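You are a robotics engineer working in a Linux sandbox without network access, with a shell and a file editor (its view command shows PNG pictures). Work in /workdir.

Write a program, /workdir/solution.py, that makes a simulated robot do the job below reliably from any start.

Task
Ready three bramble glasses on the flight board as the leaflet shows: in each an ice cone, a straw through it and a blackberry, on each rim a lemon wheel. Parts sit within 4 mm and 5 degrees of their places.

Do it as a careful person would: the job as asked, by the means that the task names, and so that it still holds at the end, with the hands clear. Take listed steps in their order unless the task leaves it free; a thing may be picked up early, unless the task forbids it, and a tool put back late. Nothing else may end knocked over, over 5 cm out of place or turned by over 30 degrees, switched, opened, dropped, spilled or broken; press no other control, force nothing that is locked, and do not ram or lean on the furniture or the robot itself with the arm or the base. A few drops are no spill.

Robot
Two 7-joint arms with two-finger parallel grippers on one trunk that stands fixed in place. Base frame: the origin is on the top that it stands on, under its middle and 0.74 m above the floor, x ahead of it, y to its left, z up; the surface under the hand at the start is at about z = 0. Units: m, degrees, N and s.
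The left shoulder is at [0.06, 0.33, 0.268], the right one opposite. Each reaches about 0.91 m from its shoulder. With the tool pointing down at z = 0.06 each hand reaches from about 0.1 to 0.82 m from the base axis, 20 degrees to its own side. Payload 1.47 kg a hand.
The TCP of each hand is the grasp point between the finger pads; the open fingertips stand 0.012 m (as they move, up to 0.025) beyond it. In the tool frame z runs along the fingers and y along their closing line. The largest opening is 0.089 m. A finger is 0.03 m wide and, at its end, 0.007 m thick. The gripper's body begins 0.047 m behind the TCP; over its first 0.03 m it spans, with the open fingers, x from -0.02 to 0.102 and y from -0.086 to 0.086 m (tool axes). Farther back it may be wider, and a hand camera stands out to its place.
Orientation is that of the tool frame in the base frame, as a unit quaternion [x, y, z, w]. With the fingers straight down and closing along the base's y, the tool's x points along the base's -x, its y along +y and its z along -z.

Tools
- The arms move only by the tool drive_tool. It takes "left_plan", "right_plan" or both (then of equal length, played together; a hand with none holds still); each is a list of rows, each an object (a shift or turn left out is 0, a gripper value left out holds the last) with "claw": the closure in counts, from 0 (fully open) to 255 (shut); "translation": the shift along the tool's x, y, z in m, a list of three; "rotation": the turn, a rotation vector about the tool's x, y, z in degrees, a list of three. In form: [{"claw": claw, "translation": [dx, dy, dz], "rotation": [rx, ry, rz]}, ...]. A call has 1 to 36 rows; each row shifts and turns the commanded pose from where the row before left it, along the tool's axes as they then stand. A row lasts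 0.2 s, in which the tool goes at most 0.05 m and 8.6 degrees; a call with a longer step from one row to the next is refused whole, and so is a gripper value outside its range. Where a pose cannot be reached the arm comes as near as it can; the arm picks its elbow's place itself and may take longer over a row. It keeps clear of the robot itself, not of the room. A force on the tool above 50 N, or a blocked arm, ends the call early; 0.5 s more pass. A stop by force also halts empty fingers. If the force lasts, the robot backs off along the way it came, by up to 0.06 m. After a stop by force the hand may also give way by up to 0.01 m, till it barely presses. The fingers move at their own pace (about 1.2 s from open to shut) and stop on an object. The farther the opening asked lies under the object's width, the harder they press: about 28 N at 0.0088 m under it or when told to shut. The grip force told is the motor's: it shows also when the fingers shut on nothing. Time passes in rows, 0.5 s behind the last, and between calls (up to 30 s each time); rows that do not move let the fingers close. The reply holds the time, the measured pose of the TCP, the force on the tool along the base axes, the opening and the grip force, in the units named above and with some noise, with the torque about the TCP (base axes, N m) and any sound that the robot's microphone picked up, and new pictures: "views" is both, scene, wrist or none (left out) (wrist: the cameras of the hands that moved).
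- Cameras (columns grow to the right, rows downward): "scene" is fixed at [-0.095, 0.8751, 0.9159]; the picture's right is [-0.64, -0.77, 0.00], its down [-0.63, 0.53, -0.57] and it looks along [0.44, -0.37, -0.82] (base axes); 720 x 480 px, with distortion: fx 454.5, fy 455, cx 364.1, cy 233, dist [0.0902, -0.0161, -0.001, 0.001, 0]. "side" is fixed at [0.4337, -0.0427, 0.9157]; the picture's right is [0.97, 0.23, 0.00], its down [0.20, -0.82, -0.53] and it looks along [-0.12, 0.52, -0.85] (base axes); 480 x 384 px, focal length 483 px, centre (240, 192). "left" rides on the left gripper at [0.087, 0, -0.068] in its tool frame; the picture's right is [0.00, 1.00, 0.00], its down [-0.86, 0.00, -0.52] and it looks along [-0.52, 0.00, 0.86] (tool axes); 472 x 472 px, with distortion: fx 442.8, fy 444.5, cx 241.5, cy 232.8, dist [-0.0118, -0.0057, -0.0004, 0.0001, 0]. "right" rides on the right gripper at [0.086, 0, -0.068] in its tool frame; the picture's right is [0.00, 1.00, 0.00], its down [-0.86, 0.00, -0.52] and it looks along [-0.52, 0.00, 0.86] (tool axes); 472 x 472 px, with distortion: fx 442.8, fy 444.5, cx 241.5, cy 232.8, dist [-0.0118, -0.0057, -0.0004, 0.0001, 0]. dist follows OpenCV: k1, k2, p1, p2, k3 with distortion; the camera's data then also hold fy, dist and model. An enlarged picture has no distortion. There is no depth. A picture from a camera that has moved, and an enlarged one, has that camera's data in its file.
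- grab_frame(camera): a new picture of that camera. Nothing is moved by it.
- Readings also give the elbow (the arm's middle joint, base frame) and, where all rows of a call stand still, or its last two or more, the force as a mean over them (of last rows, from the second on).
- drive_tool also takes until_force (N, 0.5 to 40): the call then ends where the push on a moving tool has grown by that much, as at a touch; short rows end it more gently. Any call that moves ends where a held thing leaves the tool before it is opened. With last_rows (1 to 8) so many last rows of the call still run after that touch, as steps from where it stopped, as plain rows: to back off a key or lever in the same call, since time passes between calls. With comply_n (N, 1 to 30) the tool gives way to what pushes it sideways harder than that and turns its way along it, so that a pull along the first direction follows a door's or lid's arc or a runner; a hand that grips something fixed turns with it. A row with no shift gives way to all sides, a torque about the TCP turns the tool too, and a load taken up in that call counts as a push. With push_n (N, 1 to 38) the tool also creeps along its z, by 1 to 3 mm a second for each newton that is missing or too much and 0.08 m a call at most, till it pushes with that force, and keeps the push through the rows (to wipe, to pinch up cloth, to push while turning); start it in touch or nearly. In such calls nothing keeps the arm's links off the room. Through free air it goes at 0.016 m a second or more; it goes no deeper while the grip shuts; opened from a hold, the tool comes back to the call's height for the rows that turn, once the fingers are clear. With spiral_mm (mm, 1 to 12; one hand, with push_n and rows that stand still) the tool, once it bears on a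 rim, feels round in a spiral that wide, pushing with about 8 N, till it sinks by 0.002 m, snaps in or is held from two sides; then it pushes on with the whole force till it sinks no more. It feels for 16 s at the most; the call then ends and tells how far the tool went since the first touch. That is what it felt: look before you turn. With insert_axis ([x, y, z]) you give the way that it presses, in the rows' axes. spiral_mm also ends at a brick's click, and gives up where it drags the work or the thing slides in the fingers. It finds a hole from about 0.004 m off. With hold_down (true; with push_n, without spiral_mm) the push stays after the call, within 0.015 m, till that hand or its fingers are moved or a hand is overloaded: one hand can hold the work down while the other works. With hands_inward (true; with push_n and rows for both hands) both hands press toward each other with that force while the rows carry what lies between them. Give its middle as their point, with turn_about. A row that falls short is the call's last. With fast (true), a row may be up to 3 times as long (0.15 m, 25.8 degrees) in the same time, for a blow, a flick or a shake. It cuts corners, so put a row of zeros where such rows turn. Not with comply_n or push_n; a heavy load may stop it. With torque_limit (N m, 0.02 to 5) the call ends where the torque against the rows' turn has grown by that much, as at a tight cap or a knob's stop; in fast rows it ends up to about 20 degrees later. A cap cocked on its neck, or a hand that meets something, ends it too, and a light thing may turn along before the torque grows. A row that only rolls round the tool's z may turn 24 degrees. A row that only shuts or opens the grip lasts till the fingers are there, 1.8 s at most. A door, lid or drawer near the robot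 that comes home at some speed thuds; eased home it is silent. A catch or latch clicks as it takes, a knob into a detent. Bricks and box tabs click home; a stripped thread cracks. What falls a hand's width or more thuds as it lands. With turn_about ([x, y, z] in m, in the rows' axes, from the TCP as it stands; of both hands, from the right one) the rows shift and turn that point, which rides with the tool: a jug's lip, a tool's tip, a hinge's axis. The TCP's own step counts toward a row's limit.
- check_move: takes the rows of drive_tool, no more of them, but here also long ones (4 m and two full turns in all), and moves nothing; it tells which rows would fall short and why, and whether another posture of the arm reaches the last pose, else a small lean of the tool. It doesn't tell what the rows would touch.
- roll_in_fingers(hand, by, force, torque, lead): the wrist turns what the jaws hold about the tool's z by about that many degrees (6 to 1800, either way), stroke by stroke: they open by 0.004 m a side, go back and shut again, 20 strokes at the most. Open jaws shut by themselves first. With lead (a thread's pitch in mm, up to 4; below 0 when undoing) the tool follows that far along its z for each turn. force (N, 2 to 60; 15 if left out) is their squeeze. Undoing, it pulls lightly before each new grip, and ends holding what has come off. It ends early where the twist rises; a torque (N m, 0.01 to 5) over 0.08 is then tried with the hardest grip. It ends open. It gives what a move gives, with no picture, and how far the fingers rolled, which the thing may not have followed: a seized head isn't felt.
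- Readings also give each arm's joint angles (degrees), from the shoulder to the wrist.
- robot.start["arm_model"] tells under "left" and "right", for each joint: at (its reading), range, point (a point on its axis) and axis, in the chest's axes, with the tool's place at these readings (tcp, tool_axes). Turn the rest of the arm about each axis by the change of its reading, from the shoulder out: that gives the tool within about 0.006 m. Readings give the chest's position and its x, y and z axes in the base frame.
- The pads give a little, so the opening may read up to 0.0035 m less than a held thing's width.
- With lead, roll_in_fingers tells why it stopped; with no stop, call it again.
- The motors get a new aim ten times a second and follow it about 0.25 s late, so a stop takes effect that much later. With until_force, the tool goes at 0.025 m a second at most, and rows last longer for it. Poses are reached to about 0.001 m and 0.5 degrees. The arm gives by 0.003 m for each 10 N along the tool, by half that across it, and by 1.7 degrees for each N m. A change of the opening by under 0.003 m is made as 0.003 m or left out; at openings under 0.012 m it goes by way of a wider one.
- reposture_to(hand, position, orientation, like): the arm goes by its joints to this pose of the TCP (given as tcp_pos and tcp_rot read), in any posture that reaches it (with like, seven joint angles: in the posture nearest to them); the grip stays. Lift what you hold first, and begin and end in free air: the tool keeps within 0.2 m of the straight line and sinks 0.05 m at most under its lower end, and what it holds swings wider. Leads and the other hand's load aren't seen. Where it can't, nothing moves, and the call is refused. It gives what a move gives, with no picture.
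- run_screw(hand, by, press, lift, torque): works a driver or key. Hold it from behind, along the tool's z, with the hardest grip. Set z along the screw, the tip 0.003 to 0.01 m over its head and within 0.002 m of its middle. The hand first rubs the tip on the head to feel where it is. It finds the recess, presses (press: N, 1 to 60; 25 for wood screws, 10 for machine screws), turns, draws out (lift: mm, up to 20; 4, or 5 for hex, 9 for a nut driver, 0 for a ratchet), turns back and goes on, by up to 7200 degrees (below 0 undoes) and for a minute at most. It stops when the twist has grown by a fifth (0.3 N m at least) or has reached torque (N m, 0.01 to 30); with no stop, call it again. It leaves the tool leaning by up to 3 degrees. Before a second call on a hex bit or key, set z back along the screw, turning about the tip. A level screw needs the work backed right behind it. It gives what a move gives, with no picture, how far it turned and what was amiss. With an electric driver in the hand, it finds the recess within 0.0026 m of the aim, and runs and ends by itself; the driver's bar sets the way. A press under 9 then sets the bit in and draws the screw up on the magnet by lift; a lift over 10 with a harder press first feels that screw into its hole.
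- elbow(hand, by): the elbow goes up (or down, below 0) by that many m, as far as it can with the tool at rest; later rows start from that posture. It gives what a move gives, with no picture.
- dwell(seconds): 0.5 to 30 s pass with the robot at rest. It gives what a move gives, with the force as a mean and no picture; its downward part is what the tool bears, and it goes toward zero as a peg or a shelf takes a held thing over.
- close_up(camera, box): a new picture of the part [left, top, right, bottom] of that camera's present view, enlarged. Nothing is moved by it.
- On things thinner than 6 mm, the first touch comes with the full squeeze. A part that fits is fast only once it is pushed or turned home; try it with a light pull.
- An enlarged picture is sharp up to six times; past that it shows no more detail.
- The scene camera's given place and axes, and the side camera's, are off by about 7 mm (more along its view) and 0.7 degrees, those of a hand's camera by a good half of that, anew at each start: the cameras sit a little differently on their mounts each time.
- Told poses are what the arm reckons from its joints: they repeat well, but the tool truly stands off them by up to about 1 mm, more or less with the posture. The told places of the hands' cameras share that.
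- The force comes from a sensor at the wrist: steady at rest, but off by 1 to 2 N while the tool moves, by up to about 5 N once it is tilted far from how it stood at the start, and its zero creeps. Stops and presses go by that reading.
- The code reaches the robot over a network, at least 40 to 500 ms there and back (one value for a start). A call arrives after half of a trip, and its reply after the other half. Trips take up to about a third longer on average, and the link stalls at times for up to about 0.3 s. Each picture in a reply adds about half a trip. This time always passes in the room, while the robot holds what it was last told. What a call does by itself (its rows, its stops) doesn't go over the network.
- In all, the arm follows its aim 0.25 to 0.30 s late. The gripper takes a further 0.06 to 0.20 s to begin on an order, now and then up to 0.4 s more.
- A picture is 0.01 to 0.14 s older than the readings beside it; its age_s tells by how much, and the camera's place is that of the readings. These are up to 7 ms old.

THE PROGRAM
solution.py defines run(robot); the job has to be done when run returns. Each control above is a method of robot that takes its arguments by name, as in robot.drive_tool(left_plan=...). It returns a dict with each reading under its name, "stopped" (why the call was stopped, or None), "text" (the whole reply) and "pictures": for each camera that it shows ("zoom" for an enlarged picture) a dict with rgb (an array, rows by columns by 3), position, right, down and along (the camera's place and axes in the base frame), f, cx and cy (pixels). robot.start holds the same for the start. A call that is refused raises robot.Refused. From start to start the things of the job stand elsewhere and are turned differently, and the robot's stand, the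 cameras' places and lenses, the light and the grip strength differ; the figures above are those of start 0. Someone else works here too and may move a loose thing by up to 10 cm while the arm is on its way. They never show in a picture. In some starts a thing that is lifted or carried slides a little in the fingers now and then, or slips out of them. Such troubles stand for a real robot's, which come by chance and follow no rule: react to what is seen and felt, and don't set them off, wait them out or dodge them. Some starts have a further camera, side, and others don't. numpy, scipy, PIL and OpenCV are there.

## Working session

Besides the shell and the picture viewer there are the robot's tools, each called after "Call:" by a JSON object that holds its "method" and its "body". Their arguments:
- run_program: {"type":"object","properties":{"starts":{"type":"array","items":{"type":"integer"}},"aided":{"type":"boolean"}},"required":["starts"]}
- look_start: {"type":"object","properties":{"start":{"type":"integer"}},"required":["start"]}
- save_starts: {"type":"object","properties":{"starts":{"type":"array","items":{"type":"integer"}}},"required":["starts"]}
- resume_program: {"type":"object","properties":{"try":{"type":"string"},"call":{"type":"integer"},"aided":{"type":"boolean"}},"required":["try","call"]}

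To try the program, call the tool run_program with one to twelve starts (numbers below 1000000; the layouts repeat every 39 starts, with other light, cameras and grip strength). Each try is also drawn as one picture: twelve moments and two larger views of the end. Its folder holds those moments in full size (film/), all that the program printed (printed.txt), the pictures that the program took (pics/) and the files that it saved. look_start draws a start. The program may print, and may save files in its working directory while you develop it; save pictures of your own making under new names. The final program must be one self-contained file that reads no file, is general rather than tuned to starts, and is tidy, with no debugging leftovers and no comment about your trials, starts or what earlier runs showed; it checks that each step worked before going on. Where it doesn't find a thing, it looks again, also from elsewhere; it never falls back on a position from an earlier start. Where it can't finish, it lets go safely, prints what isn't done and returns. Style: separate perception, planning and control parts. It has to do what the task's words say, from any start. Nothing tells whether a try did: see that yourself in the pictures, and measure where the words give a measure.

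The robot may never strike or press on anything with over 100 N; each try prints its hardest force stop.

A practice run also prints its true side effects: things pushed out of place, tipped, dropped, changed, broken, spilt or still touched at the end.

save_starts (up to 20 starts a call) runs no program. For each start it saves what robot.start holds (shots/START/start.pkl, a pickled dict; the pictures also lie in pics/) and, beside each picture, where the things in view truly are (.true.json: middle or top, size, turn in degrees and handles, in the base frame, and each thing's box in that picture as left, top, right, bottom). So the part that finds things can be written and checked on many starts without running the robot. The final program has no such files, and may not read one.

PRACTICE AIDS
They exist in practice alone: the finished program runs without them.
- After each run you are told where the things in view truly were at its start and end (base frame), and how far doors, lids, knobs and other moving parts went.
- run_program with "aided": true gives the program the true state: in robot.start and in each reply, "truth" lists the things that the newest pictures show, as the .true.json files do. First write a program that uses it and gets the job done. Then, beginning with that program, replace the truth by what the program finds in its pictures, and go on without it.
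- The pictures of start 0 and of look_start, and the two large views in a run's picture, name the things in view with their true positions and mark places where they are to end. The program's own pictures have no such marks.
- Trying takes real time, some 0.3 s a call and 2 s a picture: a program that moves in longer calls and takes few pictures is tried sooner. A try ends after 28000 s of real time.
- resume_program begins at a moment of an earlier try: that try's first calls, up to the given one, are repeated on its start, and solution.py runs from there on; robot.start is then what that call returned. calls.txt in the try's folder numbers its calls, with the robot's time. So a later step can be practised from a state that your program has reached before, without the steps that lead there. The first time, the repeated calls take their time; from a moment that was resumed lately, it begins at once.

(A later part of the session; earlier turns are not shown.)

View /workdir/pics/m1.png

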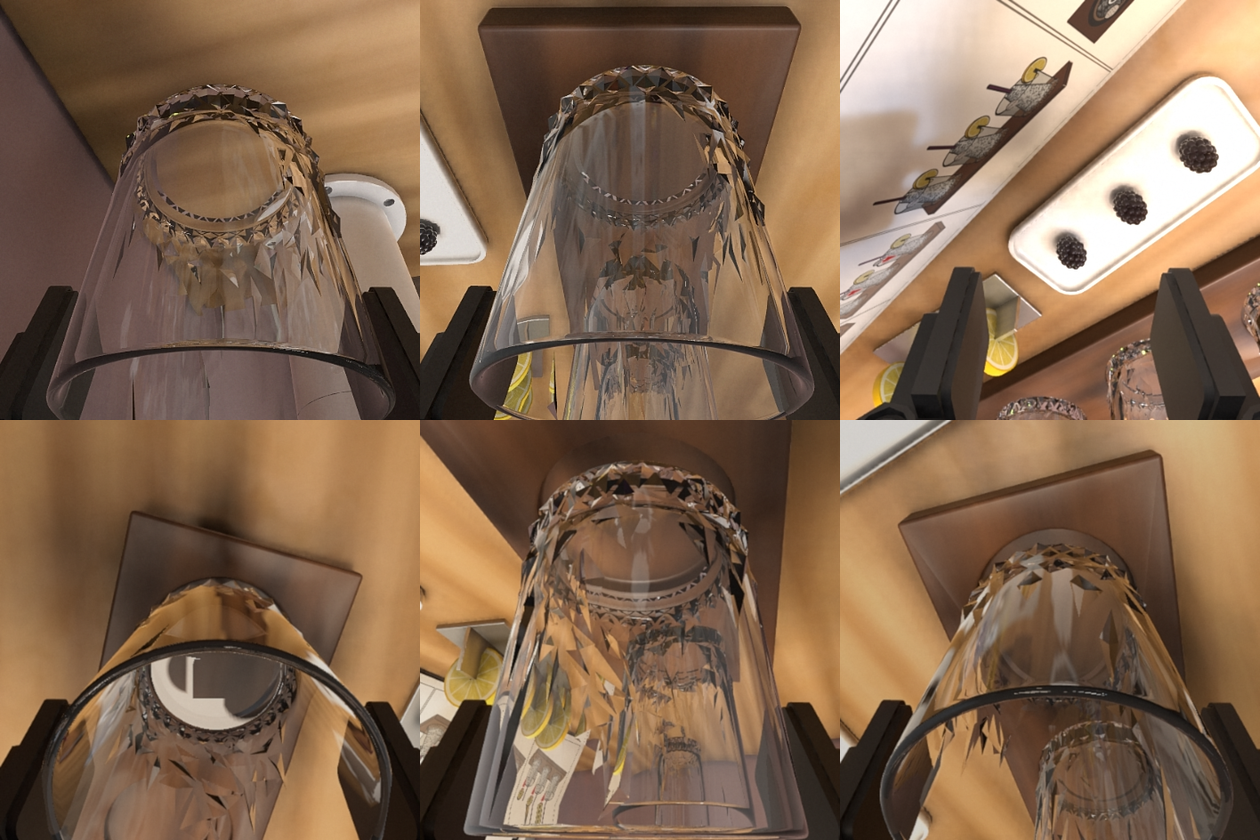

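```bash
cd /workdir && wc -l parts/*.py && cat parts/00_head.py parts/10_geometry.py parts/20_view.py
```

```text
   61 parts/00_head.py
  119 parts/10_geometry.py
  131 parts/20_view.py
  130 parts/22_search.py
  256 parts/23_fit.py
  108 parts/24_find.py
   78 parts/26_scene.py
  340 parts/30_planning.py
  141 parts/35_handling.py
  248 parts/40_control.py
  455 parts/50_job.py
 2067 total
"""Readies three bramble glasses on the flight board, in the order that the leaflet shows.

Parts of this file: measures, geometry, perception, planning, control, and the job itself.
Lengths are in m, angles in rad unless a name says otherwise; places are in the base frame.
"""
import copy
from contextlib import suppress
from dataclasses import dataclass, field, replace

import cv2
import numpy as np
from scipy import ndimage
from scipy.optimize import least_squares
from scipy.spatial import ConvexHull
from scipy.spatial.transform import Rotation

# ======================================================================================
# Measures of the parts, and their places according to the leaflet
# ======================================================================================

BOARD_LENGTH, BOARD_WIDTH, BOARD_TOP = 0.33, 0.11, 0.018
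SEAT_PITCH, SEAT_RADIUS, SEAT_FLOOR = 0.11, 0.0372, 0.011
GLASS_HEIGHT, RIM_RADIUS, LIP_RADIUS = 0.096, 0.0396, 0.0012
CONE_HEIGHT, CONE_FOOT_RADIUS, CONE_TOP_RADIUS = 0.1, 0.028, 0.0108
FUNNEL_RADIUS, FUNNEL_DEPTH, CONE_BORE = 0.0062, 0.005, 0.004
STRAW_LENGTH, STRAW_RADIUS, STRAW_BORE = 0.16, 0.003, 0.0024
WHEEL_RADIUS, WHEEL_THICKNESS, SLOT_END = 0.021, 0.007, 0.002
BERRY_AXES = np.array([0.011, 0.0095, 0.009])

RIM_HEIGHT = SEAT_FLOOR + GLASS_HEIGHT      # of a seated glass
WEDGE_RATIO = 4.4       # a berry between cone and glass sinks this many times as far as the cone moves away
CONE_LEAD = 0.0004      # a cone is first set this far toward the berry's side
TOLERANCE, ANGLE_TOLERANCE = 0.004, np.radians(5)


@dataclass(frozen=True, eq=False)
class Kind:
    """A kind of part. Its own z is up when it stands; the origin is its middle."""
    name: str
    stock_height: float     # of its middle, where it is laid out
    pitch: float            # between neighbours in their holder
    final_height: float     # of its middle, when it is in place
    offset: float           # of its place from the glass's axis
    bearing: float          # of its place, from the board's long axis
    posts: tuple            # upright cylinders that cover it: x, radius, top
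    balls: tuple            # balls that cover it: x, z, radius


BOARD = Kind("flight board", 0.009, 0.0, 0.009, 0.0, 0.0, (), ())
GLASS = Kind("glass", 0.048, 0.14, 0.059, 0.0, 0.0, ((0, 0.041, 0.048),), ((0, -0.026, 0.043), (0, 0.026, 0.046)))
CONE = Kind("ice cone", 0.054, 0.09, 0.076, 0.0, 0.0,
            ((0, 0.0125, 0.05), (0, 0.0155, 0.04), (0, 0.021, 0.022), (0, 0.029, -0.01)),
            ((0, -0.037, 0.031), (0, 0, 0.024), (0, 0.035, 0.017)))
STRAW = Kind("straw", 0.088, 0.045, 0.106, 0.0, 0.0, ((0, 0.004, 0.08),),
             tuple((0, z, 0.005) for z in np.arange(-0.077, 0.08, 0.014)))
WHEEL = Kind("lemon wheel", 0.032, 0.045, 0.105, RIM_RADIUS, np.radians(34.4),
             tuple((x, 0.005, top) for x, top in ((-0.017, 0.015), (-0.008, 0.021), (0, 0.021), (0.008, 0.021),
                                                  (0.017, 0.015))), ((0, 0, 0.021),))
BERRY = Kind("blackberry", 0.013, 0.046, 0.085, 0.027, np.radians(241.5), ((0, 0.011, 0.009),), ((0, 0, 0.011),))
KINDS = (GLASS, CONE, STRAW, WHEEL, BERRY)      # in the leaflet's order

# ======================================================================================
# Geometry
# ======================================================================================

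UP = np.array([0.0, 0.0, 1.0])


def plane_rotation(angle, i, j):
    angle = np.asarray(angle, float)
    m = np.zeros(angle.shape + (3, 3))
    m[..., 3 - i - j, 3 - i - j] = 1
    m[..., i, i] = m[..., j, j] = np.cos(angle)
    m[..., j, i] = np.sin(angle)
    m[..., i, j] = -np.sin(angle)
    return m


def rot_x(angle):
    return plane_rotation(angle, 1, 2)


def rot_y(angle):
    return plane_rotation(angle, 2, 0)


def rot_z(angle):
    return plane_rotation(angle, 0, 1)


def rotvec_of(matrix):
    return Rotation.from_matrix(matrix).as_rotvec()


def matrix_of(rotvec):
    return Rotation.from_rotvec(rotvec).as_matrix()


def wrap(angle, period=2 * np.pi):
    return (angle + period / 2) % period - period / 2


def unit(v):
    return v / np.linalg.norm(v, axis=-1, keepdims=True)


def heading(angle):
    """The level unit vector(s) at this bearing."""
    return np.stack([np.cos(angle), np.sin(angle), np.zeros_like(angle, float)], -1)


def bearing(v):
    return np.arctan2(v[..., 1], v[..., 0])


def at_height(point, z):
    return np.array([point[0], point[1], z])


def level_distance(a, b):
    return float(np.hypot(a[0] - b[0], a[1] - b[1]))


def tool_axes(camera_bearing, lean=0.0):
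    """Fingers down, the camera toward `camera_bearing`, the wrist leaning that way by `lean`."""
    return rot_z(camera_bearing) @ rot_y(lean) @ np.diag([1.0, -1.0, -1.0])


@dataclass(eq=False)
class Pose:
    pos: np.ndarray
    rot: np.ndarray

    def __matmul__(self, other):
        return Pose(self.pos + self.rot @ other.pos, self.rot @ other.rot)

    def inverse(self):
        return Pose(-self.pos @ self.rot, self.rot.T)

    def apply(self, points):
        return self.pos + np.asarray(points) @ self.rot.T

    def shifted(self, by):
        return Pose(self.pos + by, self.rot)

    @property
    def yaw(self):
        return float(bearing(self.rot[:, 0]))

    @property
    def tilt(self):
        return float(np.arccos(np.clip(self.rot[2, 2], -1, 1)))


def standing(pos, yaw=0.0):
    return Pose(np.asarray(pos, float), rot_z(yaw))


@dataclass(eq=False)
class Part:
    kind: Kind
    pose: Pose

    @property
    def pos(self):
        return self.pose.pos

    def balls(self):
        shape = np.array(self.kind.balls)
        return np.c_[self.pose.apply(shape[:, [0, 0, 1]] * [1, 0, 1]), shape[:, 2]]

    def posts(self):
        if self.pose.tilt > 0.2:
            balls = self.balls()
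            return np.c_[balls[:, :2], balls[:, 3], balls[:, 2] + balls[:, 3]]
        shape = np.array(self.kind.posts)
        tops = self.pose.apply(shape[:, [0, 0, 2]] * [1, 0, 1])
        return np.c_[tops[:, :2], shape[:, 1], tops[:, 2]]


# ======================================================================================
# Perception: pictures
# ======================================================================================

def ramp(value, low, high):
    """0 at `low`, 1 at `high`, and level beyond both."""
    return np.clip((value - low) / (high - low), 0, 1)


COLOURS = {
    "wood": lambda red, warm: ramp(np.hypot(red, warm * np.where(warm > 0, 0.5, 1)), 0.15, 0.08),
    "brown": lambda red, warm: ramp(np.hypot(red + 0.02, warm + 0.18), 0.15, 0.07),
    "pale": lambda red, warm: ramp(np.hypot(red + 0.24, warm + 0.33), 0.25, 0.12),
    "yellow": lambda red, warm: ramp(warm - red, 0.15, 0.6),
    "purple": lambda red, warm: ramp(red - warm, 0.35, 1.1),
}


MIXES = {"grey": (1 / 3, 1 / 3, 1 / 3), "magenta": (1, -2, 1), "gold": (0.35, 0.65, -1)}


class Camera:
    """What has been learnt about a hand camera: how it sits on its mount, and how it renders the table's wood."""

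    def __init__(self):
        self.mount = np.zeros(6)            # shift and rotation vector, in tool axes
        self.wood = np.array([0.26, 0.34])  # log(red / green), log(green / blue)


class View:
    """A hand camera's picture, freed of distortion."""

    def __init__(self, camera, picture, tool, opening):
        self.camera, self.tool, self.opening = camera, tool, opening
        self.channels, self.occluders = {}, []
        self.told = Pose(tool.apply(CAMERA_IN_TOOL), np.array([picture[k] for k in ("right", "down", "along")]).T)
        self.lens = np.array([[picture["f"], 0, picture["cx"]], [0, picture.get("fy", picture["f"]), picture["cy"]],
                              [0, 0, 1.0]])
        rgb = np.ascontiguousarray(picture["rgb"][..., :3], np.uint8)
        self.size = rgb.shape[1::-1]
        warp = cv2.initUndistortRectifyMap(self.lens, np.array(picture.get("dist", np.zeros(5)), float), None,
                                           self.lens, self.size, cv2.CV_32FC1)
        self.rgb = cv2.remap(rgb, *warp, cv2.INTER_CUBIC, borderMode=cv2.BORDER_REPLICATE)
        self.seen = cv2.remap(np.ones(rgb.shape[:2], np.uint8), *warp, cv2.INTER_NEAREST)
        half, tip = opening / 2, fingertip_reach(opening)
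        finger = np.array([[x * wide, half + y, tip - back] for x in (-1, 1) for wide, y, back in (
            (0.016, -0.0002, -0.0007), (0.016, 0.009, -0.0007), (0.017, 0.016, 0.012), (0.022, 0.045, 0.06),
            (0.022, -0.0002, 0.06))])
        for side in (1, -1):
            hull = cv2.convexHull(self.project(tool.apply(finger * [1, side, 1])).astype(np.float32))
            cv2.fillConvexPoly(self.seen, np.round(hull).astype(np.int32), 0)

    def among(self, parts):
        """The same view, knowing that these parts may stand in the way."""
        other = copy.copy(self)
        other.occluders = parts
        return other

    def hides(self, points):
        """For each point, whether its line of sight passes through one of the occluders."""
        hidden = np.zeros(len(points), bool)
        for part in self.occluders:
            faces, frame = FACES[part.kind], part.pose.inverse()
            near, far = (frame.apply(p) @ faces[:, :3].T + faces[:, 3] - 0.0012 for p in (points, self.eye().pos))
            crossing = near / (near - far + 1e-12)
            hidden |= np.where(far < near, crossing, 0).max(1) < np.where(far > near, crossing, 1).min(1)
        return hidden

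    def eye(self, mount=None):
        """The camera's true pose."""
        mount = self.camera.mount if mount is None else mount
        return Pose(self.told.pos + self.tool.rot @ mount[:3], matrix_of(self.tool.rot @ mount[3:]) @ self.told.rot)

    def project(self, points, mount=None):
        rays = self.eye(mount).inverse().apply(points) @ self.lens.T
        return rays[..., :2] / np.maximum(rays[..., 2:], 1e-3)

    def depth(self, points):
        return self.eye().inverse().apply(points)[..., 2]

    def slant(self, point):
        """How far the line of sight to the point is from the vertical."""
        return float(np.arccos(unit(self.eye().pos - point)[2]))

    def pixel_size(self, points):
        """The length that one pixel covers at the points."""
        return np.maximum(self.depth(points), 0.02) / self.lens[0, 0]

    def shows(self, points):
        return np.isfinite(sample(self.masked(np.zeros(self.seen.shape, np.float32)), self.project(points)))

    def glares(self, points):
        """Whether the picture is overexposed at half of the points or more."""
        return np.mean(sample(self.channel("light"), self.project(points)) > np.log(258)) >= 0.5

    def masked(self, image):
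        return np.where(self.seen > 0, image, np.nan).astype(np.float32)

    def logs(self, blur):
        return np.log(cv2.GaussianBlur(self.rgb.astype(np.float32), (0, 0), blur) + 8)

    def tints(self):
        """How much redder and how much less blue than the table's wood each pixel is."""
        logs = self.logs(0.9)
        return logs[..., 0] - logs[..., 1] - self.camera.wood[0], logs[..., 1] - logs[..., 2] - self.camera.wood[1]

    def channel(self, name):
        """One of the COLOURS, one of the MIXES over the brightness nearby, or the log of the brightness.

        It is NaN where the fingers hide the scene."""
        if name not in self.channels:
            if name in MIXES:
                rgb = cv2.GaussianBlur(self.rgb.astype(np.float32), (0, 0), 0.6)
                image = rgb @ MIXES[name] / (cv2.GaussianBlur(rgb.mean(2), (0, 0), 8) + 12)
            elif name in COLOURS:
                red, warm = self.tints()
                if name == "wood":      # overexposed wood has lost red
                    red = np.where(self.rgb[..., 0] > 250, np.maximum(red, 0), red)
                image = COLOURS[name](red, warm)
            else:
                image = self.logs(0.6).mean(2)
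            self.channels[name] = self.masked(image)
        return self.channels[name]


def sample(image, pixels):
    """The image's values at the pixels (..., 2); NaN outside it."""
    rows = np.asarray(pixels, np.float32).reshape(-1, np.atleast_2d(pixels).shape[-2], 2)
    return cv2.remap(image, rows, None, cv2.INTER_LINEAR, borderValue=np.nan).reshape(np.shape(pixels)[:-1])
```

```bash
cd /workdir && cat parts/22_search.py parts/23_fit.py
```

```text
# ======================================================================================
# Perception: searching the table
# ======================================================================================

class Grid:
    """Square cells over a stretch of the table; rows run along x, columns along y."""

    def __init__(self, low, high, cell=0.0015):
        self.low, self.cell = np.array(low[:2], float), cell
        self.shape = tuple(np.ceil((np.array(high[:2]) - self.low) / cell).astype(int))

    def places(self, index):
        return self.low + self.cell * np.asarray(index)

    def warp(self, view, image, z):
        """The picture as it falls on the level plane at height z."""
        eye = view.eye()
        plane = np.array([[0, self.cell, 0], [self.cell, 0, 0], at_height(self.low, z) - eye.pos]).T
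        return cv2.warpPerspective(image, view.lens @ eye.rot.T @ plane, self.shape[::-1], borderValue=np.nan,
                                   flags=cv2.INTER_LINEAR | cv2.WARP_INVERSE_MAP)

    def offsets(self, reach):
        steps = np.arange(-int(reach / self.cell) - 1, int(reach / self.cell) + 2) * self.cell
        return np.meshgrid(steps, steps, indexing="ij")

    def ring(self, inner, outer):
        radius = np.hypot(*self.offsets(outer))
        return (ramp(radius - inner, -self.cell / 2, self.cell / 2) if inner else 1) * ramp(
            radius - outer, self.cell / 2, -self.cell / 2)

    def mean(self, plan, kernel, least=0.7):
        """The plan's mean under the kernel, where at least that share of it was seen."""
        kernel, seen = (kernel / kernel.sum()).astype(np.float32), np.isfinite(plan)
        total, share = (cv2.filter2D(p.astype(np.float32), -1, kernel, borderType=cv2.BORDER_CONSTANT)
                        for p in (np.where(seen, plan, 0), seen))
        return np.where(share > least, total / np.maximum(share, least), np.nan)

    def ring_mean(self, plan, inner, outer, least=0.7):
        return self.mean(plan, self.ring(inner, outer), least)

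    def widest(self, plan, radius):
        """The greatest value within the radius; NaN stays."""
        grown = cv2.dilate(np.nan_to_num(plan, nan=-9.0).astype(np.float32), (self.ring(0, radius) > 0.5).astype(np.uint8))
        return np.where(np.isfinite(plan), grown, np.nan)


def glass_score(grid, view, z):
    """A thin dark ring at the height of the rim."""
    light = grid.warp(view, view.channel("light"), z + GLASS_HEIGHT / 2)
    lines = ramp(-grid.widest(-grid.widest(light, 0.004), 0.004) - light, 0.04, 0.25)
    rim, inside, outside = (grid.ring_mean(lines, RIM_RADIUS + a, RIM_RADIUS + b)
                            for a, b in ((-0.001, 0.001), (-0.006, -0.0035), (0.0035, 0.006)))
    return 1.4 * (rim - (inside + outside) / 2)


def cone_score(grid, view, z):
    """A grey hole in a pale ring, above a pale body."""
    light, pale = (grid.warp(view, view.channel(name), z + CONE_HEIGHT / 2) for name in ("light", "pale"))
    ring, square = (grid.ring_mean(plan, 0.0072, 0.0095) for plan in (light - 5, (light - 5) ** 2))
    contrast = ring - 1.5 * np.sqrt(np.abs(square - ring ** 2)) - grid.ring_mean(light - 5, 0, 0.0045)
    body = grid.ring_mean(grid.warp(view, view.channel("pale"), z - 0.02), 0, 0.018, 0.4)
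    return (ramp(contrast, 0.02, 0.14) * ramp(contrast, 1.3, 0.9) * ramp(grid.ring_mean(pale, 0, 0.0095), 0.6, 0.95)
            * ramp(body, 0.2, 0.6))


def straw_score(grid, view, z):
    """Something thin and purple at every height."""
    thin = []
    for height in z + np.linspace(-0.04, 0.075, 6):
        purple = grid.warp(view, view.channel("purple"), height)
        thin.append(grid.widest(purple - grid.widest(-grid.widest(-purple, 0.008), 0.008), 0.003))
    return 1.3 * np.mean(np.sort(thin, 0)[:4], 0)


def wheel_score(grid, view, z):
    """Yellow at the top of the rind and at the middle, and not much of it all round."""
    top, middle = (grid.warp(view, view.channel("yellow"), z + rise) for rise in (WHEEL_RADIUS - 0.002, 0))
    return (np.sqrt(np.abs(grid.ring_mean(top, 0, 0.004) * grid.ring_mean(middle, 0, 0.004)))
            * ramp(grid.ring_mean(top, 0, 0.018), 0.05, 0.3) * ramp(grid.ring_mean(middle, 0.027, 0.033), 0.45, 0.25))


def berry_score(grid, view, z):
    """A black spot of its size, with light all round."""
    light = grid.warp(view, view.channel("light"), z)
    darkest = -grid.widest(-grid.ring_mean(light, 0, 0.003), 0.001)
    around = grid.ring(0.0145, 0.0155) > 0.3
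    around = -cv2.dilate(np.nan_to_num(-darkest, nan=-9.0).astype(np.float32), around.astype(np.uint8))
    contrast = around - grid.ring_mean(light, 0.004, 0.008, 0.95)
    return ramp(contrast, 0.1, 0.9) * ramp(grid.ring_mean(grid.warp(view, view.channel("purple"), z), 0, 0.008), 0.4, 0.2)


SCORES = {GLASS: glass_score, CONE: cone_score, STRAW: straw_score, WHEEL: wheel_score, BERRY: berry_score}
APART = {GLASS: 0.06, CONE: 0.04, STRAW: 0.02, WHEEL: 0.025, BERRY: 0.017}     # two parts of a kind are, at least


def fused(plans):
    """The mean over the views that show each cell; one view alone counts for less."""
    seen = np.isfinite(plans).sum(0)
    return np.nansum(plans, 0) / (seen + 0.5)


def search(kind, views, grid, z, slack):
    """Likely places of standing parts with their middles at height z: (score, place), the best first."""
    score = fused([grid.widest(SCORES[kind](grid, view, z), slack) for view in views])
    score = cv2.GaussianBlur(score, (0, 0), max(slack / grid.cell / 2, 0.7))
    found = []
    while len(found) < 10 and score.max() > 0.1:
        index = np.unravel_index(score.argmax(), score.shape)
        found.append((float(score[index]), at_height(grid.places(index), z)))
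        cv2.circle(score, (int(index[1]), int(index[0])), int(APART[kind] / grid.cell), 0, -1)
    return found


def search_board(views, grid):
    """The board's likeliest pose, and its score: a brown oblong with bare wood round it."""
    brown, wood = (fused([grid.warp(view, view.channel(name), BOARD_TOP) for view in views]) for name in ("brown", "wood"))
    x, y = grid.offsets(0.2)
    best = (-np.inf, None)
    for yaw in np.radians(np.arange(0.0, 180, 3)):
        out = np.maximum(np.abs(x * np.cos(yaw) + y * np.sin(yaw)) - BOARD_LENGTH / 2,
                         np.abs(y * np.cos(yaw) - x * np.sin(yaw)) - BOARD_WIDTH / 2)
        inside, border = out < 0, (out > 0.003) & (out < 0.02)
        kernel = (inside / inside.sum() - border / border.sum()).astype(np.float32)
        score = cv2.filter2D((brown - wood / 2).astype(np.float32), -1, kernel)
        index = np.unravel_index(score.argmax(), score.shape)
        if score[index] > best[0]:
            best = (float(score[index]), standing(at_height(grid.places(index), BOARD_TOP / 2), yaw))
    return best


# ======================================================================================
# Perception: fitting outlines
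# ======================================================================================

def circle(radius, z, count=48):
    return heading(np.arange(count) * 2 * np.pi / count) * radius + z * UP


BOARD_SOLID = np.array([[x * BOARD_LENGTH, y * BOARD_WIDTH, z * BOARD_TOP]
                        for x in (-0.5, 0.5) for y in (-0.5, 0.5) for z in (-0.5, 0.5)])
CONE_SOLID = np.vstack([circle(CONE_FOOT_RADIUS, -CONE_HEIGHT / 2), circle(CONE_TOP_RADIUS, CONE_HEIGHT / 2)])
STRAW_SOLID = np.vstack([circle(STRAW_RADIUS, z * STRAW_LENGTH, 12) for z in (-0.5, 0.5)])
WHEEL_SOLID = np.vstack([circle(WHEEL_RADIUS, y * WHEEL_THICKNESS)[:, [0, 2, 1]] for y in (-0.5, 0.5)])
BERRY_SOLID = np.vstack([circle(np.cos(a), np.sin(a), 32) for a in np.linspace(-1.5, 1.5, 17)]) * BERRY_AXES
GLASS_SOLID = np.vstack([circle(SEAT_RADIUS, -GLASS_HEIGHT / 2), circle(RIM_RADIUS + LIP_RADIUS, GLASS_HEIGHT / 2)])
SOLIDS = {GLASS: GLASS_SOLID, CONE: CONE_SOLID, STRAW: STRAW_SOLID, WHEEL: WHEEL_SOLID, BERRY: BERRY_SOLID}
FACES = {kind: np.unique(ConvexHull(solid).equations.round(6), axis=0) for kind, solid in SOLIDS.items()}


@dataclass
class Trace:
    """Points of an outline in the part's frame, with their outward normals in one picture."""
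    view: View
    points: np.ndarray
    normals: np.ndarray
    cues: tuple             # (channel, sign, offset): `sign` times the channel falls outward at that offset
    weight: float = 1.0

    def responses(self, pose, shifts, side=1.1):
        """How well the picture shows the outline (0 to 1) at its pixels plus `shifts` (points, k, 2); NaN if hidden."""
        points, normals, total = pose.apply(self.points), self.normals[:, None], 0
        pixels, size = self.view.project(points)[:, None] + shifts, self.view.pixel_size(points)[:, None, None]
        for channel, sign, offset in self.cues:
            inner, outer = (sample(self.view.channel(channel), pixels + normals * (offset / size + s)) for s in (-side, side))
            fall = np.abs(inner - outer) if sign == 0 else np.maximum(sign * (inner - outer), 0)
            total = total + fall / (fall + (0.1 if channel in MIXES else 0.25))
        return np.where(self.view.hides(points)[:, None], np.nan, total / len(self.cues))

    @property
    def weights(self):
        return np.full(len(self.points), 20 * self.weight / len(self.points))


def ring_trace(view, pose, points, cues, weight=1.0):
    pixels = view.project(pose.apply(points))
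    along = np.roll(pixels, -1, 0) - np.roll(pixels, 1, 0)
    normals = unit(along[:, ::-1] * [1, -1] + 1e-9)
    return Trace(view, points, normals * np.sign(np.sum(normals * (pixels - pixels.mean(0)))), cues, weight)


def silhouette_trace(view, pose, solid, cues, weight=1.0, count=80):
    """The outline of a convex solid; half of the points go by its length, half by its bending."""
    pixels = view.project(pose.apply(solid))
    first = cv2.convexHull(pixels.astype(np.float32), returnPoints=False)[:, 0]
    second = np.roll(first, -1)
    along = pixels[second] - pixels[first]
    length, bend = np.linalg.norm(along, axis=1), np.abs(wrap(bearing(along) - np.roll(bearing(along), 1)))
    ends = np.r_[0, np.cumsum(length / length.sum() + (bend + np.roll(bend, -1)) / (2 * bend.sum()))]
    place = np.interp((np.arange(count) + 0.5) * 2 / count, ends, np.arange(len(ends)))
    edge, share = place.astype(int), (0.1 + 0.8 * (place % 1))[:, None]
    normals = unit(along[edge, ::-1] * [1, -1] + 1e-9)
    return Trace(view, solid[first[edge]] * (1 - share) + solid[second[edge]] * share, normals, cues, weight)


def glass_traces(view, pose):
    lip = (("grey", 1, -LIP_RADIUS), ("grey", -1, LIP_RADIUS))
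    return [ring_trace(view, pose, circle(RIM_RADIUS, GLASS_HEIGHT / 2 - LIP_RADIUS / 2, 96), lip)]


def cone_traces(view, pose):
    """The dark bore, as far as the funnel's lip leaves it in sight; in glare the lip and the top's edge do not show."""
    top, eye = CONE_HEIGHT / 2, pose.inverse().apply(view.eye().pos)
    mouth = circle(CONE_BORE, top) + at_height(eye, 0) * FUNNEL_DEPTH / max(eye[2] - top + FUNNEL_DEPTH, 0.02)
    mouth[:, :2] *= np.minimum(1, FUNNEL_RADIUS / np.linalg.norm(mouth[:, :2], axis=1, keepdims=True))
    traces = [ring_trace(view, pose, mouth, (("grey", -1, 0),)),
              silhouette_trace(view, pose, CONE_SOLID, (("grey", 0, 0),), 0.4)]
    if not view.glares(pose.apply(circle(CONE_TOP_RADIUS - 0.002, top))):
        traces += [ring_trace(view, pose, circle(FUNNEL_RADIUS, top), (("grey", -1, 0),), 0.6),
                   ring_trace(view, pose, circle(CONE_TOP_RADIUS, top), (("grey", 0, 0),), 0.8)]
    return traces


def straw_traces(view, pose):
    return [silhouette_trace(view, pose, STRAW_SOLID, (("magenta", 1, 0), ("purple", 1, 0), ("grey", -1, 0))),
            ring_trace(view, pose, circle(STRAW_BORE, STRAW_LENGTH / 2, 24), (("grey", -1, 0),), 0.5)]


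def wheel_traces(view, pose):
    return [silhouette_trace(view, pose, WHEEL_SOLID, (("gold", 1, 0), ("grey", 0, 0)))]


def berry_traces(view, pose):
    return [silhouette_trace(view, pose, BERRY_SOLID, (("grey", -1, 0),))]


def board_traces(view, pose):
    seats = [ring_trace(view, pose, circle(SEAT_RADIUS, BOARD_TOP / 2) + [k * SEAT_PITCH, 0, 0], (("grey", -1, 0),), 0.5)
             for k in (-1, 0, 1)]
    return seats + [silhouette_trace(view, pose, BOARD_SOLID, (("grey", -1, 0), ("wood", -1, 0)), count=160)]


TRACES = {BOARD: board_traces, GLASS: glass_traces, CONE: cone_traces, STRAW: straw_traces, WHEEL: wheel_traces,
          BERRY: berry_traces}
LEAST_QUALITY = {BOARD: 0.2, GLASS: 0.28, CONE: 0.26, STRAW: 0.42, WHEEL: 0.36, BERRY: 0.35}
LEAST_SHOWN = {BOARD: 0.08, GLASS: 0.15, CONE: 0.2, STRAW: 0.2, WHEEL: 0.2, BERRY: 0.2}
STEEP_ENOUGH = 1.05     # a flatter line of sight shows neither a glass's rim nor a shift on the table well


def slide(direction, spread):
    """A freedom of a fit: a shift, with the spread to expect."""
    return np.r_[np.asarray(direction) * spread, 0, 0, 0]


def swivel(axis, spread):
    """A freedom of a fit: a turn about an axis through the fit's pivot, with the spread to expect."""
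    return np.r_[0, 0, 0, np.asarray(axis) * spread]


def on_table(spread, turn=0.0):
    return [slide((1, 0, 0), spread), slide((0, 1, 0), spread)] + [swivel(UP, turn)] * (turn > 0)


@dataclass
class Fit:
    pose: Pose
    quality: float      # how well the pictures show the outline there, 0 to 1
    shown: float        # the share of the outline that the best picture has in view
    matches: list       # (trace, pixels found, weights)

    def confirms(self, kind):
        return self.shown > LEAST_SHOWN[kind] and self.quality > LEAST_QUALITY[kind]

    def refutes(self, kind):
        """Whether the place is in view and clearly does not show the part."""
        return self.shown > LEAST_SHOWN[kind] and self.quality < 0.65 * LEAST_QUALITY[kind]


def fit_outline(traces_of, views, start, freedoms, searched=3, pivot=None):
    """Moves a pose along its freedoms till its outline lies on the edges in the pictures.

    The first `searched` freedoms are tried out over 2.5 spreads; then each point is drawn to its nearest edge."""
    freedoms, pivot = np.array(freedoms), start.pos if pivot is None else pivot
    count, searched = len(freedoms), min(searched, len(freedoms))
    views = [view for view in views if view.depth(start.pos) > 0.04]
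    if not views:
        return Fit(start, 0.0, 0.0, [])

    def pose_at(x):
        twist = x @ freedoms
        turn = matrix_of(twist[3:])
        return Pose(pivot + twist[:3] + turn @ (start.pos - pivot), turn @ start.rot)

    def linearised(x):
        """The traces at x, and how their pixels move with each freedom (points, freedoms, 2)."""
        traces = [trace for view in views for trace in traces_of(view, pose_at(x))]
        poses = [pose_at(x + 0.01 * e) for e in np.vstack([np.zeros(count), np.eye(count)])]
        pixels = [np.stack([t.view.project(pose.apply(t.points)) for pose in poses], 1) for t in traces]
        return traces, [100 * (p[:, 1:] - p[:, :1]) for p in pixels]

    x, span = np.zeros(count), np.full(searched, 2.5)
    for _ in range(3):
        traces, motions = linearised(x)
        travel = 2 * span * np.percentile(np.linalg.norm(np.concatenate(motions)[:, :searched], axis=2), 90, axis=0)
        pace = max(1.5, (np.prod(travel + 3) / 3000) ** (1 / searched))
        axes = [np.linspace(-s, s, 2 * int(t / pace / 2) + 3) for s, t in zip(span, travel)]
        trials = np.stack(np.meshgrid(*axes), -1).reshape(-1, searched)
        score = sum(t.weights @ np.nan_to_num(t.responses(pose_at(x), trials @ m[:, :searched], 0.6 + pace / 2), nan=0.15)
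                    for t, m in zip(traces, motions)) / sum(t.weights.sum() for t in traces)
        x[:searched] += trials[np.argmax(score - 0.003 * ((x[:searched] + trials) ** 2).sum(1))]
        span = np.minimum(span, [2.5 * (axis[1] - axis[0]) for axis in axes])
        if pace == 1.5:
            break

    steps = np.arange(-7, 7.1, 0.5)
    for windows in ((3.0, 2.5, 2.0), (2.0, 1.6, 1.6), (1.6, 1.3, 1.3, 1.3)):
        traces, motions = linearised(x)
        normals, weights = (np.concatenate([getattr(t, name) for t in traces]) for name in ("normals", "weights"))
        pixels = np.concatenate([t.view.project(pose_at(x).apply(t.points)) for t in traces])
        slopes = np.einsum("nfp,np->nf", np.concatenate(motions), normals)
        raw = np.concatenate([t.responses(pose_at(x), t.normals[:, None] * steps[:, None]) for t in traces])
        response, change = np.nan_to_num(raw), np.zeros(count)
        for window in windows:
            pull = response ** 6 * np.exp(-0.5 * ((steps - (slopes @ change)[:, None]) / window) ** 2)
            found = (pull @ steps) / (pull.sum(1) + 1e-12)
            trust = weights * pull.max(1) ** (1 / 3) / (1 + ((found - slopes @ change) / window * 2) ** 2) / 0.3 ** 2
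            change = np.linalg.solve(slopes.T * trust @ slopes + np.eye(count), slopes.T @ (trust * found) - x)
        x = x + change
    off = np.abs(steps - (slopes @ change)[:, None])
    visible = np.isfinite(raw[:, len(steps) // 2])
    sharpness = (response * (off <= 1)).max(1) - np.average(response, 1, (off >= 3.5) + 1e-9)
    quality = float(sharpness @ (weights * visible) / max(weights @ visible, 1e-6))
    cuts = np.cumsum([len(t.points) for t in traces])[:-1]
    shown = max(part.mean() for part in np.array_split(visible, len(views)))
    return Fit(pose_at(x), quality, float(shown),
               list(zip(traces, np.split(pixels + normals * found[:, None], cuts), np.split(trust * visible, cuts))))


def fit_standing(part, views, spread):
    """Fits a part that stands where it is believed to, give or take about 2.5 times `spread`."""
    turn = {BOARD: 3 * spread, WHEEL: 0.1, BERRY: 0.2}.get(part.kind, 0)
    return fit_outline(TRACES[part.kind], views, part.pose, on_table(spread, turn))


def fit_freely(part, views, spread):
    """Fits a part that may also stand higher or lower, or lean; this takes views from two sides."""
    kind, leans = part.kind, [swivel(axis, 0.04) for axis in np.eye(3)[:2]]
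    if kind is STRAW:
        freedoms = on_table(spread) + leans + [slide(UP, 0.002)]
        return fit_outline(straw_traces, views, part.pose, freedoms, 4, part.pose.apply(0.05 * UP))
    turns = {WHEEL: leans + [swivel(UP, 0.1)], BERRY: [swivel(UP, 0.3)]}.get(kind, [])
    rise = slide(UP, 2 * spread if kind is BERRY else spread)
    return fit_outline(TRACES[kind], views, part.pose, on_table(spread) + [rise] + turns)


def fit_resting(part, views, spread):
    """Fits a loose part; it is taken to stand as believed unless the views clearly say otherwise."""
    plain = fit_standing(part, views, spread)
    free = fit_freely(Part(part.kind, plain.pose), views, 0.003)
    return free if free.quality > plain.quality + 0.06 else plain


def grip_axes(tool):
    """The level direction in the plane of the pads, and the closing line."""
    return unit(np.cross(tool.rot[:, 1], UP)), tool.rot[:, 1]


def fit_gripped(part, view):
    """Fits a part that the fingers have closed on, while it still rests where it stood."""
    along, across = grip_axes(view.tool)
    if part.kind is STRAW:
        freedoms = [swivel(across, 0.02), swivel(along, 0.006), slide(across, 0.0005)]
        return fit_outline(straw_traces, [view], part.pose, freedoms, pivot=part.pose.apply(-STRAW_LENGTH / 2 * UP))
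    freedoms = [slide(across, 0.001)] + [slide(along, 0.001)] * bool(view.slant(part.pos) < STEEP_ENOUGH)
    return fit_outline(TRACES[part.kind], [view], part.pose, freedoms)


def fit_held(part, view):
    """Fits a carried part: it may have slid, but not upward, and a straw may have swung between the pads.

    One picture does not tell how far off a small part is, so that gets only one freedom in the plane of the pads."""
    along, across = grip_axes(view.tool)
    down, level, sideways = slide(UP, 0.003), slide(along, 0.0006), slide(across, 0.0007)
    if part.kind is STRAW:
        swings = [swivel(across, 0.025), swivel(along, 0.006), sideways]
        choices = [[down] + swings, swings]
    elif part.kind is GLASS:
        choices = [[down, level, sideways], [level, sideways]]
    else:
        choices = [[down, sideways], [sideways]] if view.slant(part.pos) > 0.4 else [[sideways]]
    for freedoms in choices:
        fit = fit_outline(TRACES[part.kind], [view], part.pose, freedoms, pivot=view.tool.apply(0.015 * UP))
        if fit.pose.pos[2] < part.pos[2] + 0.0012:
            break
    return fit
```

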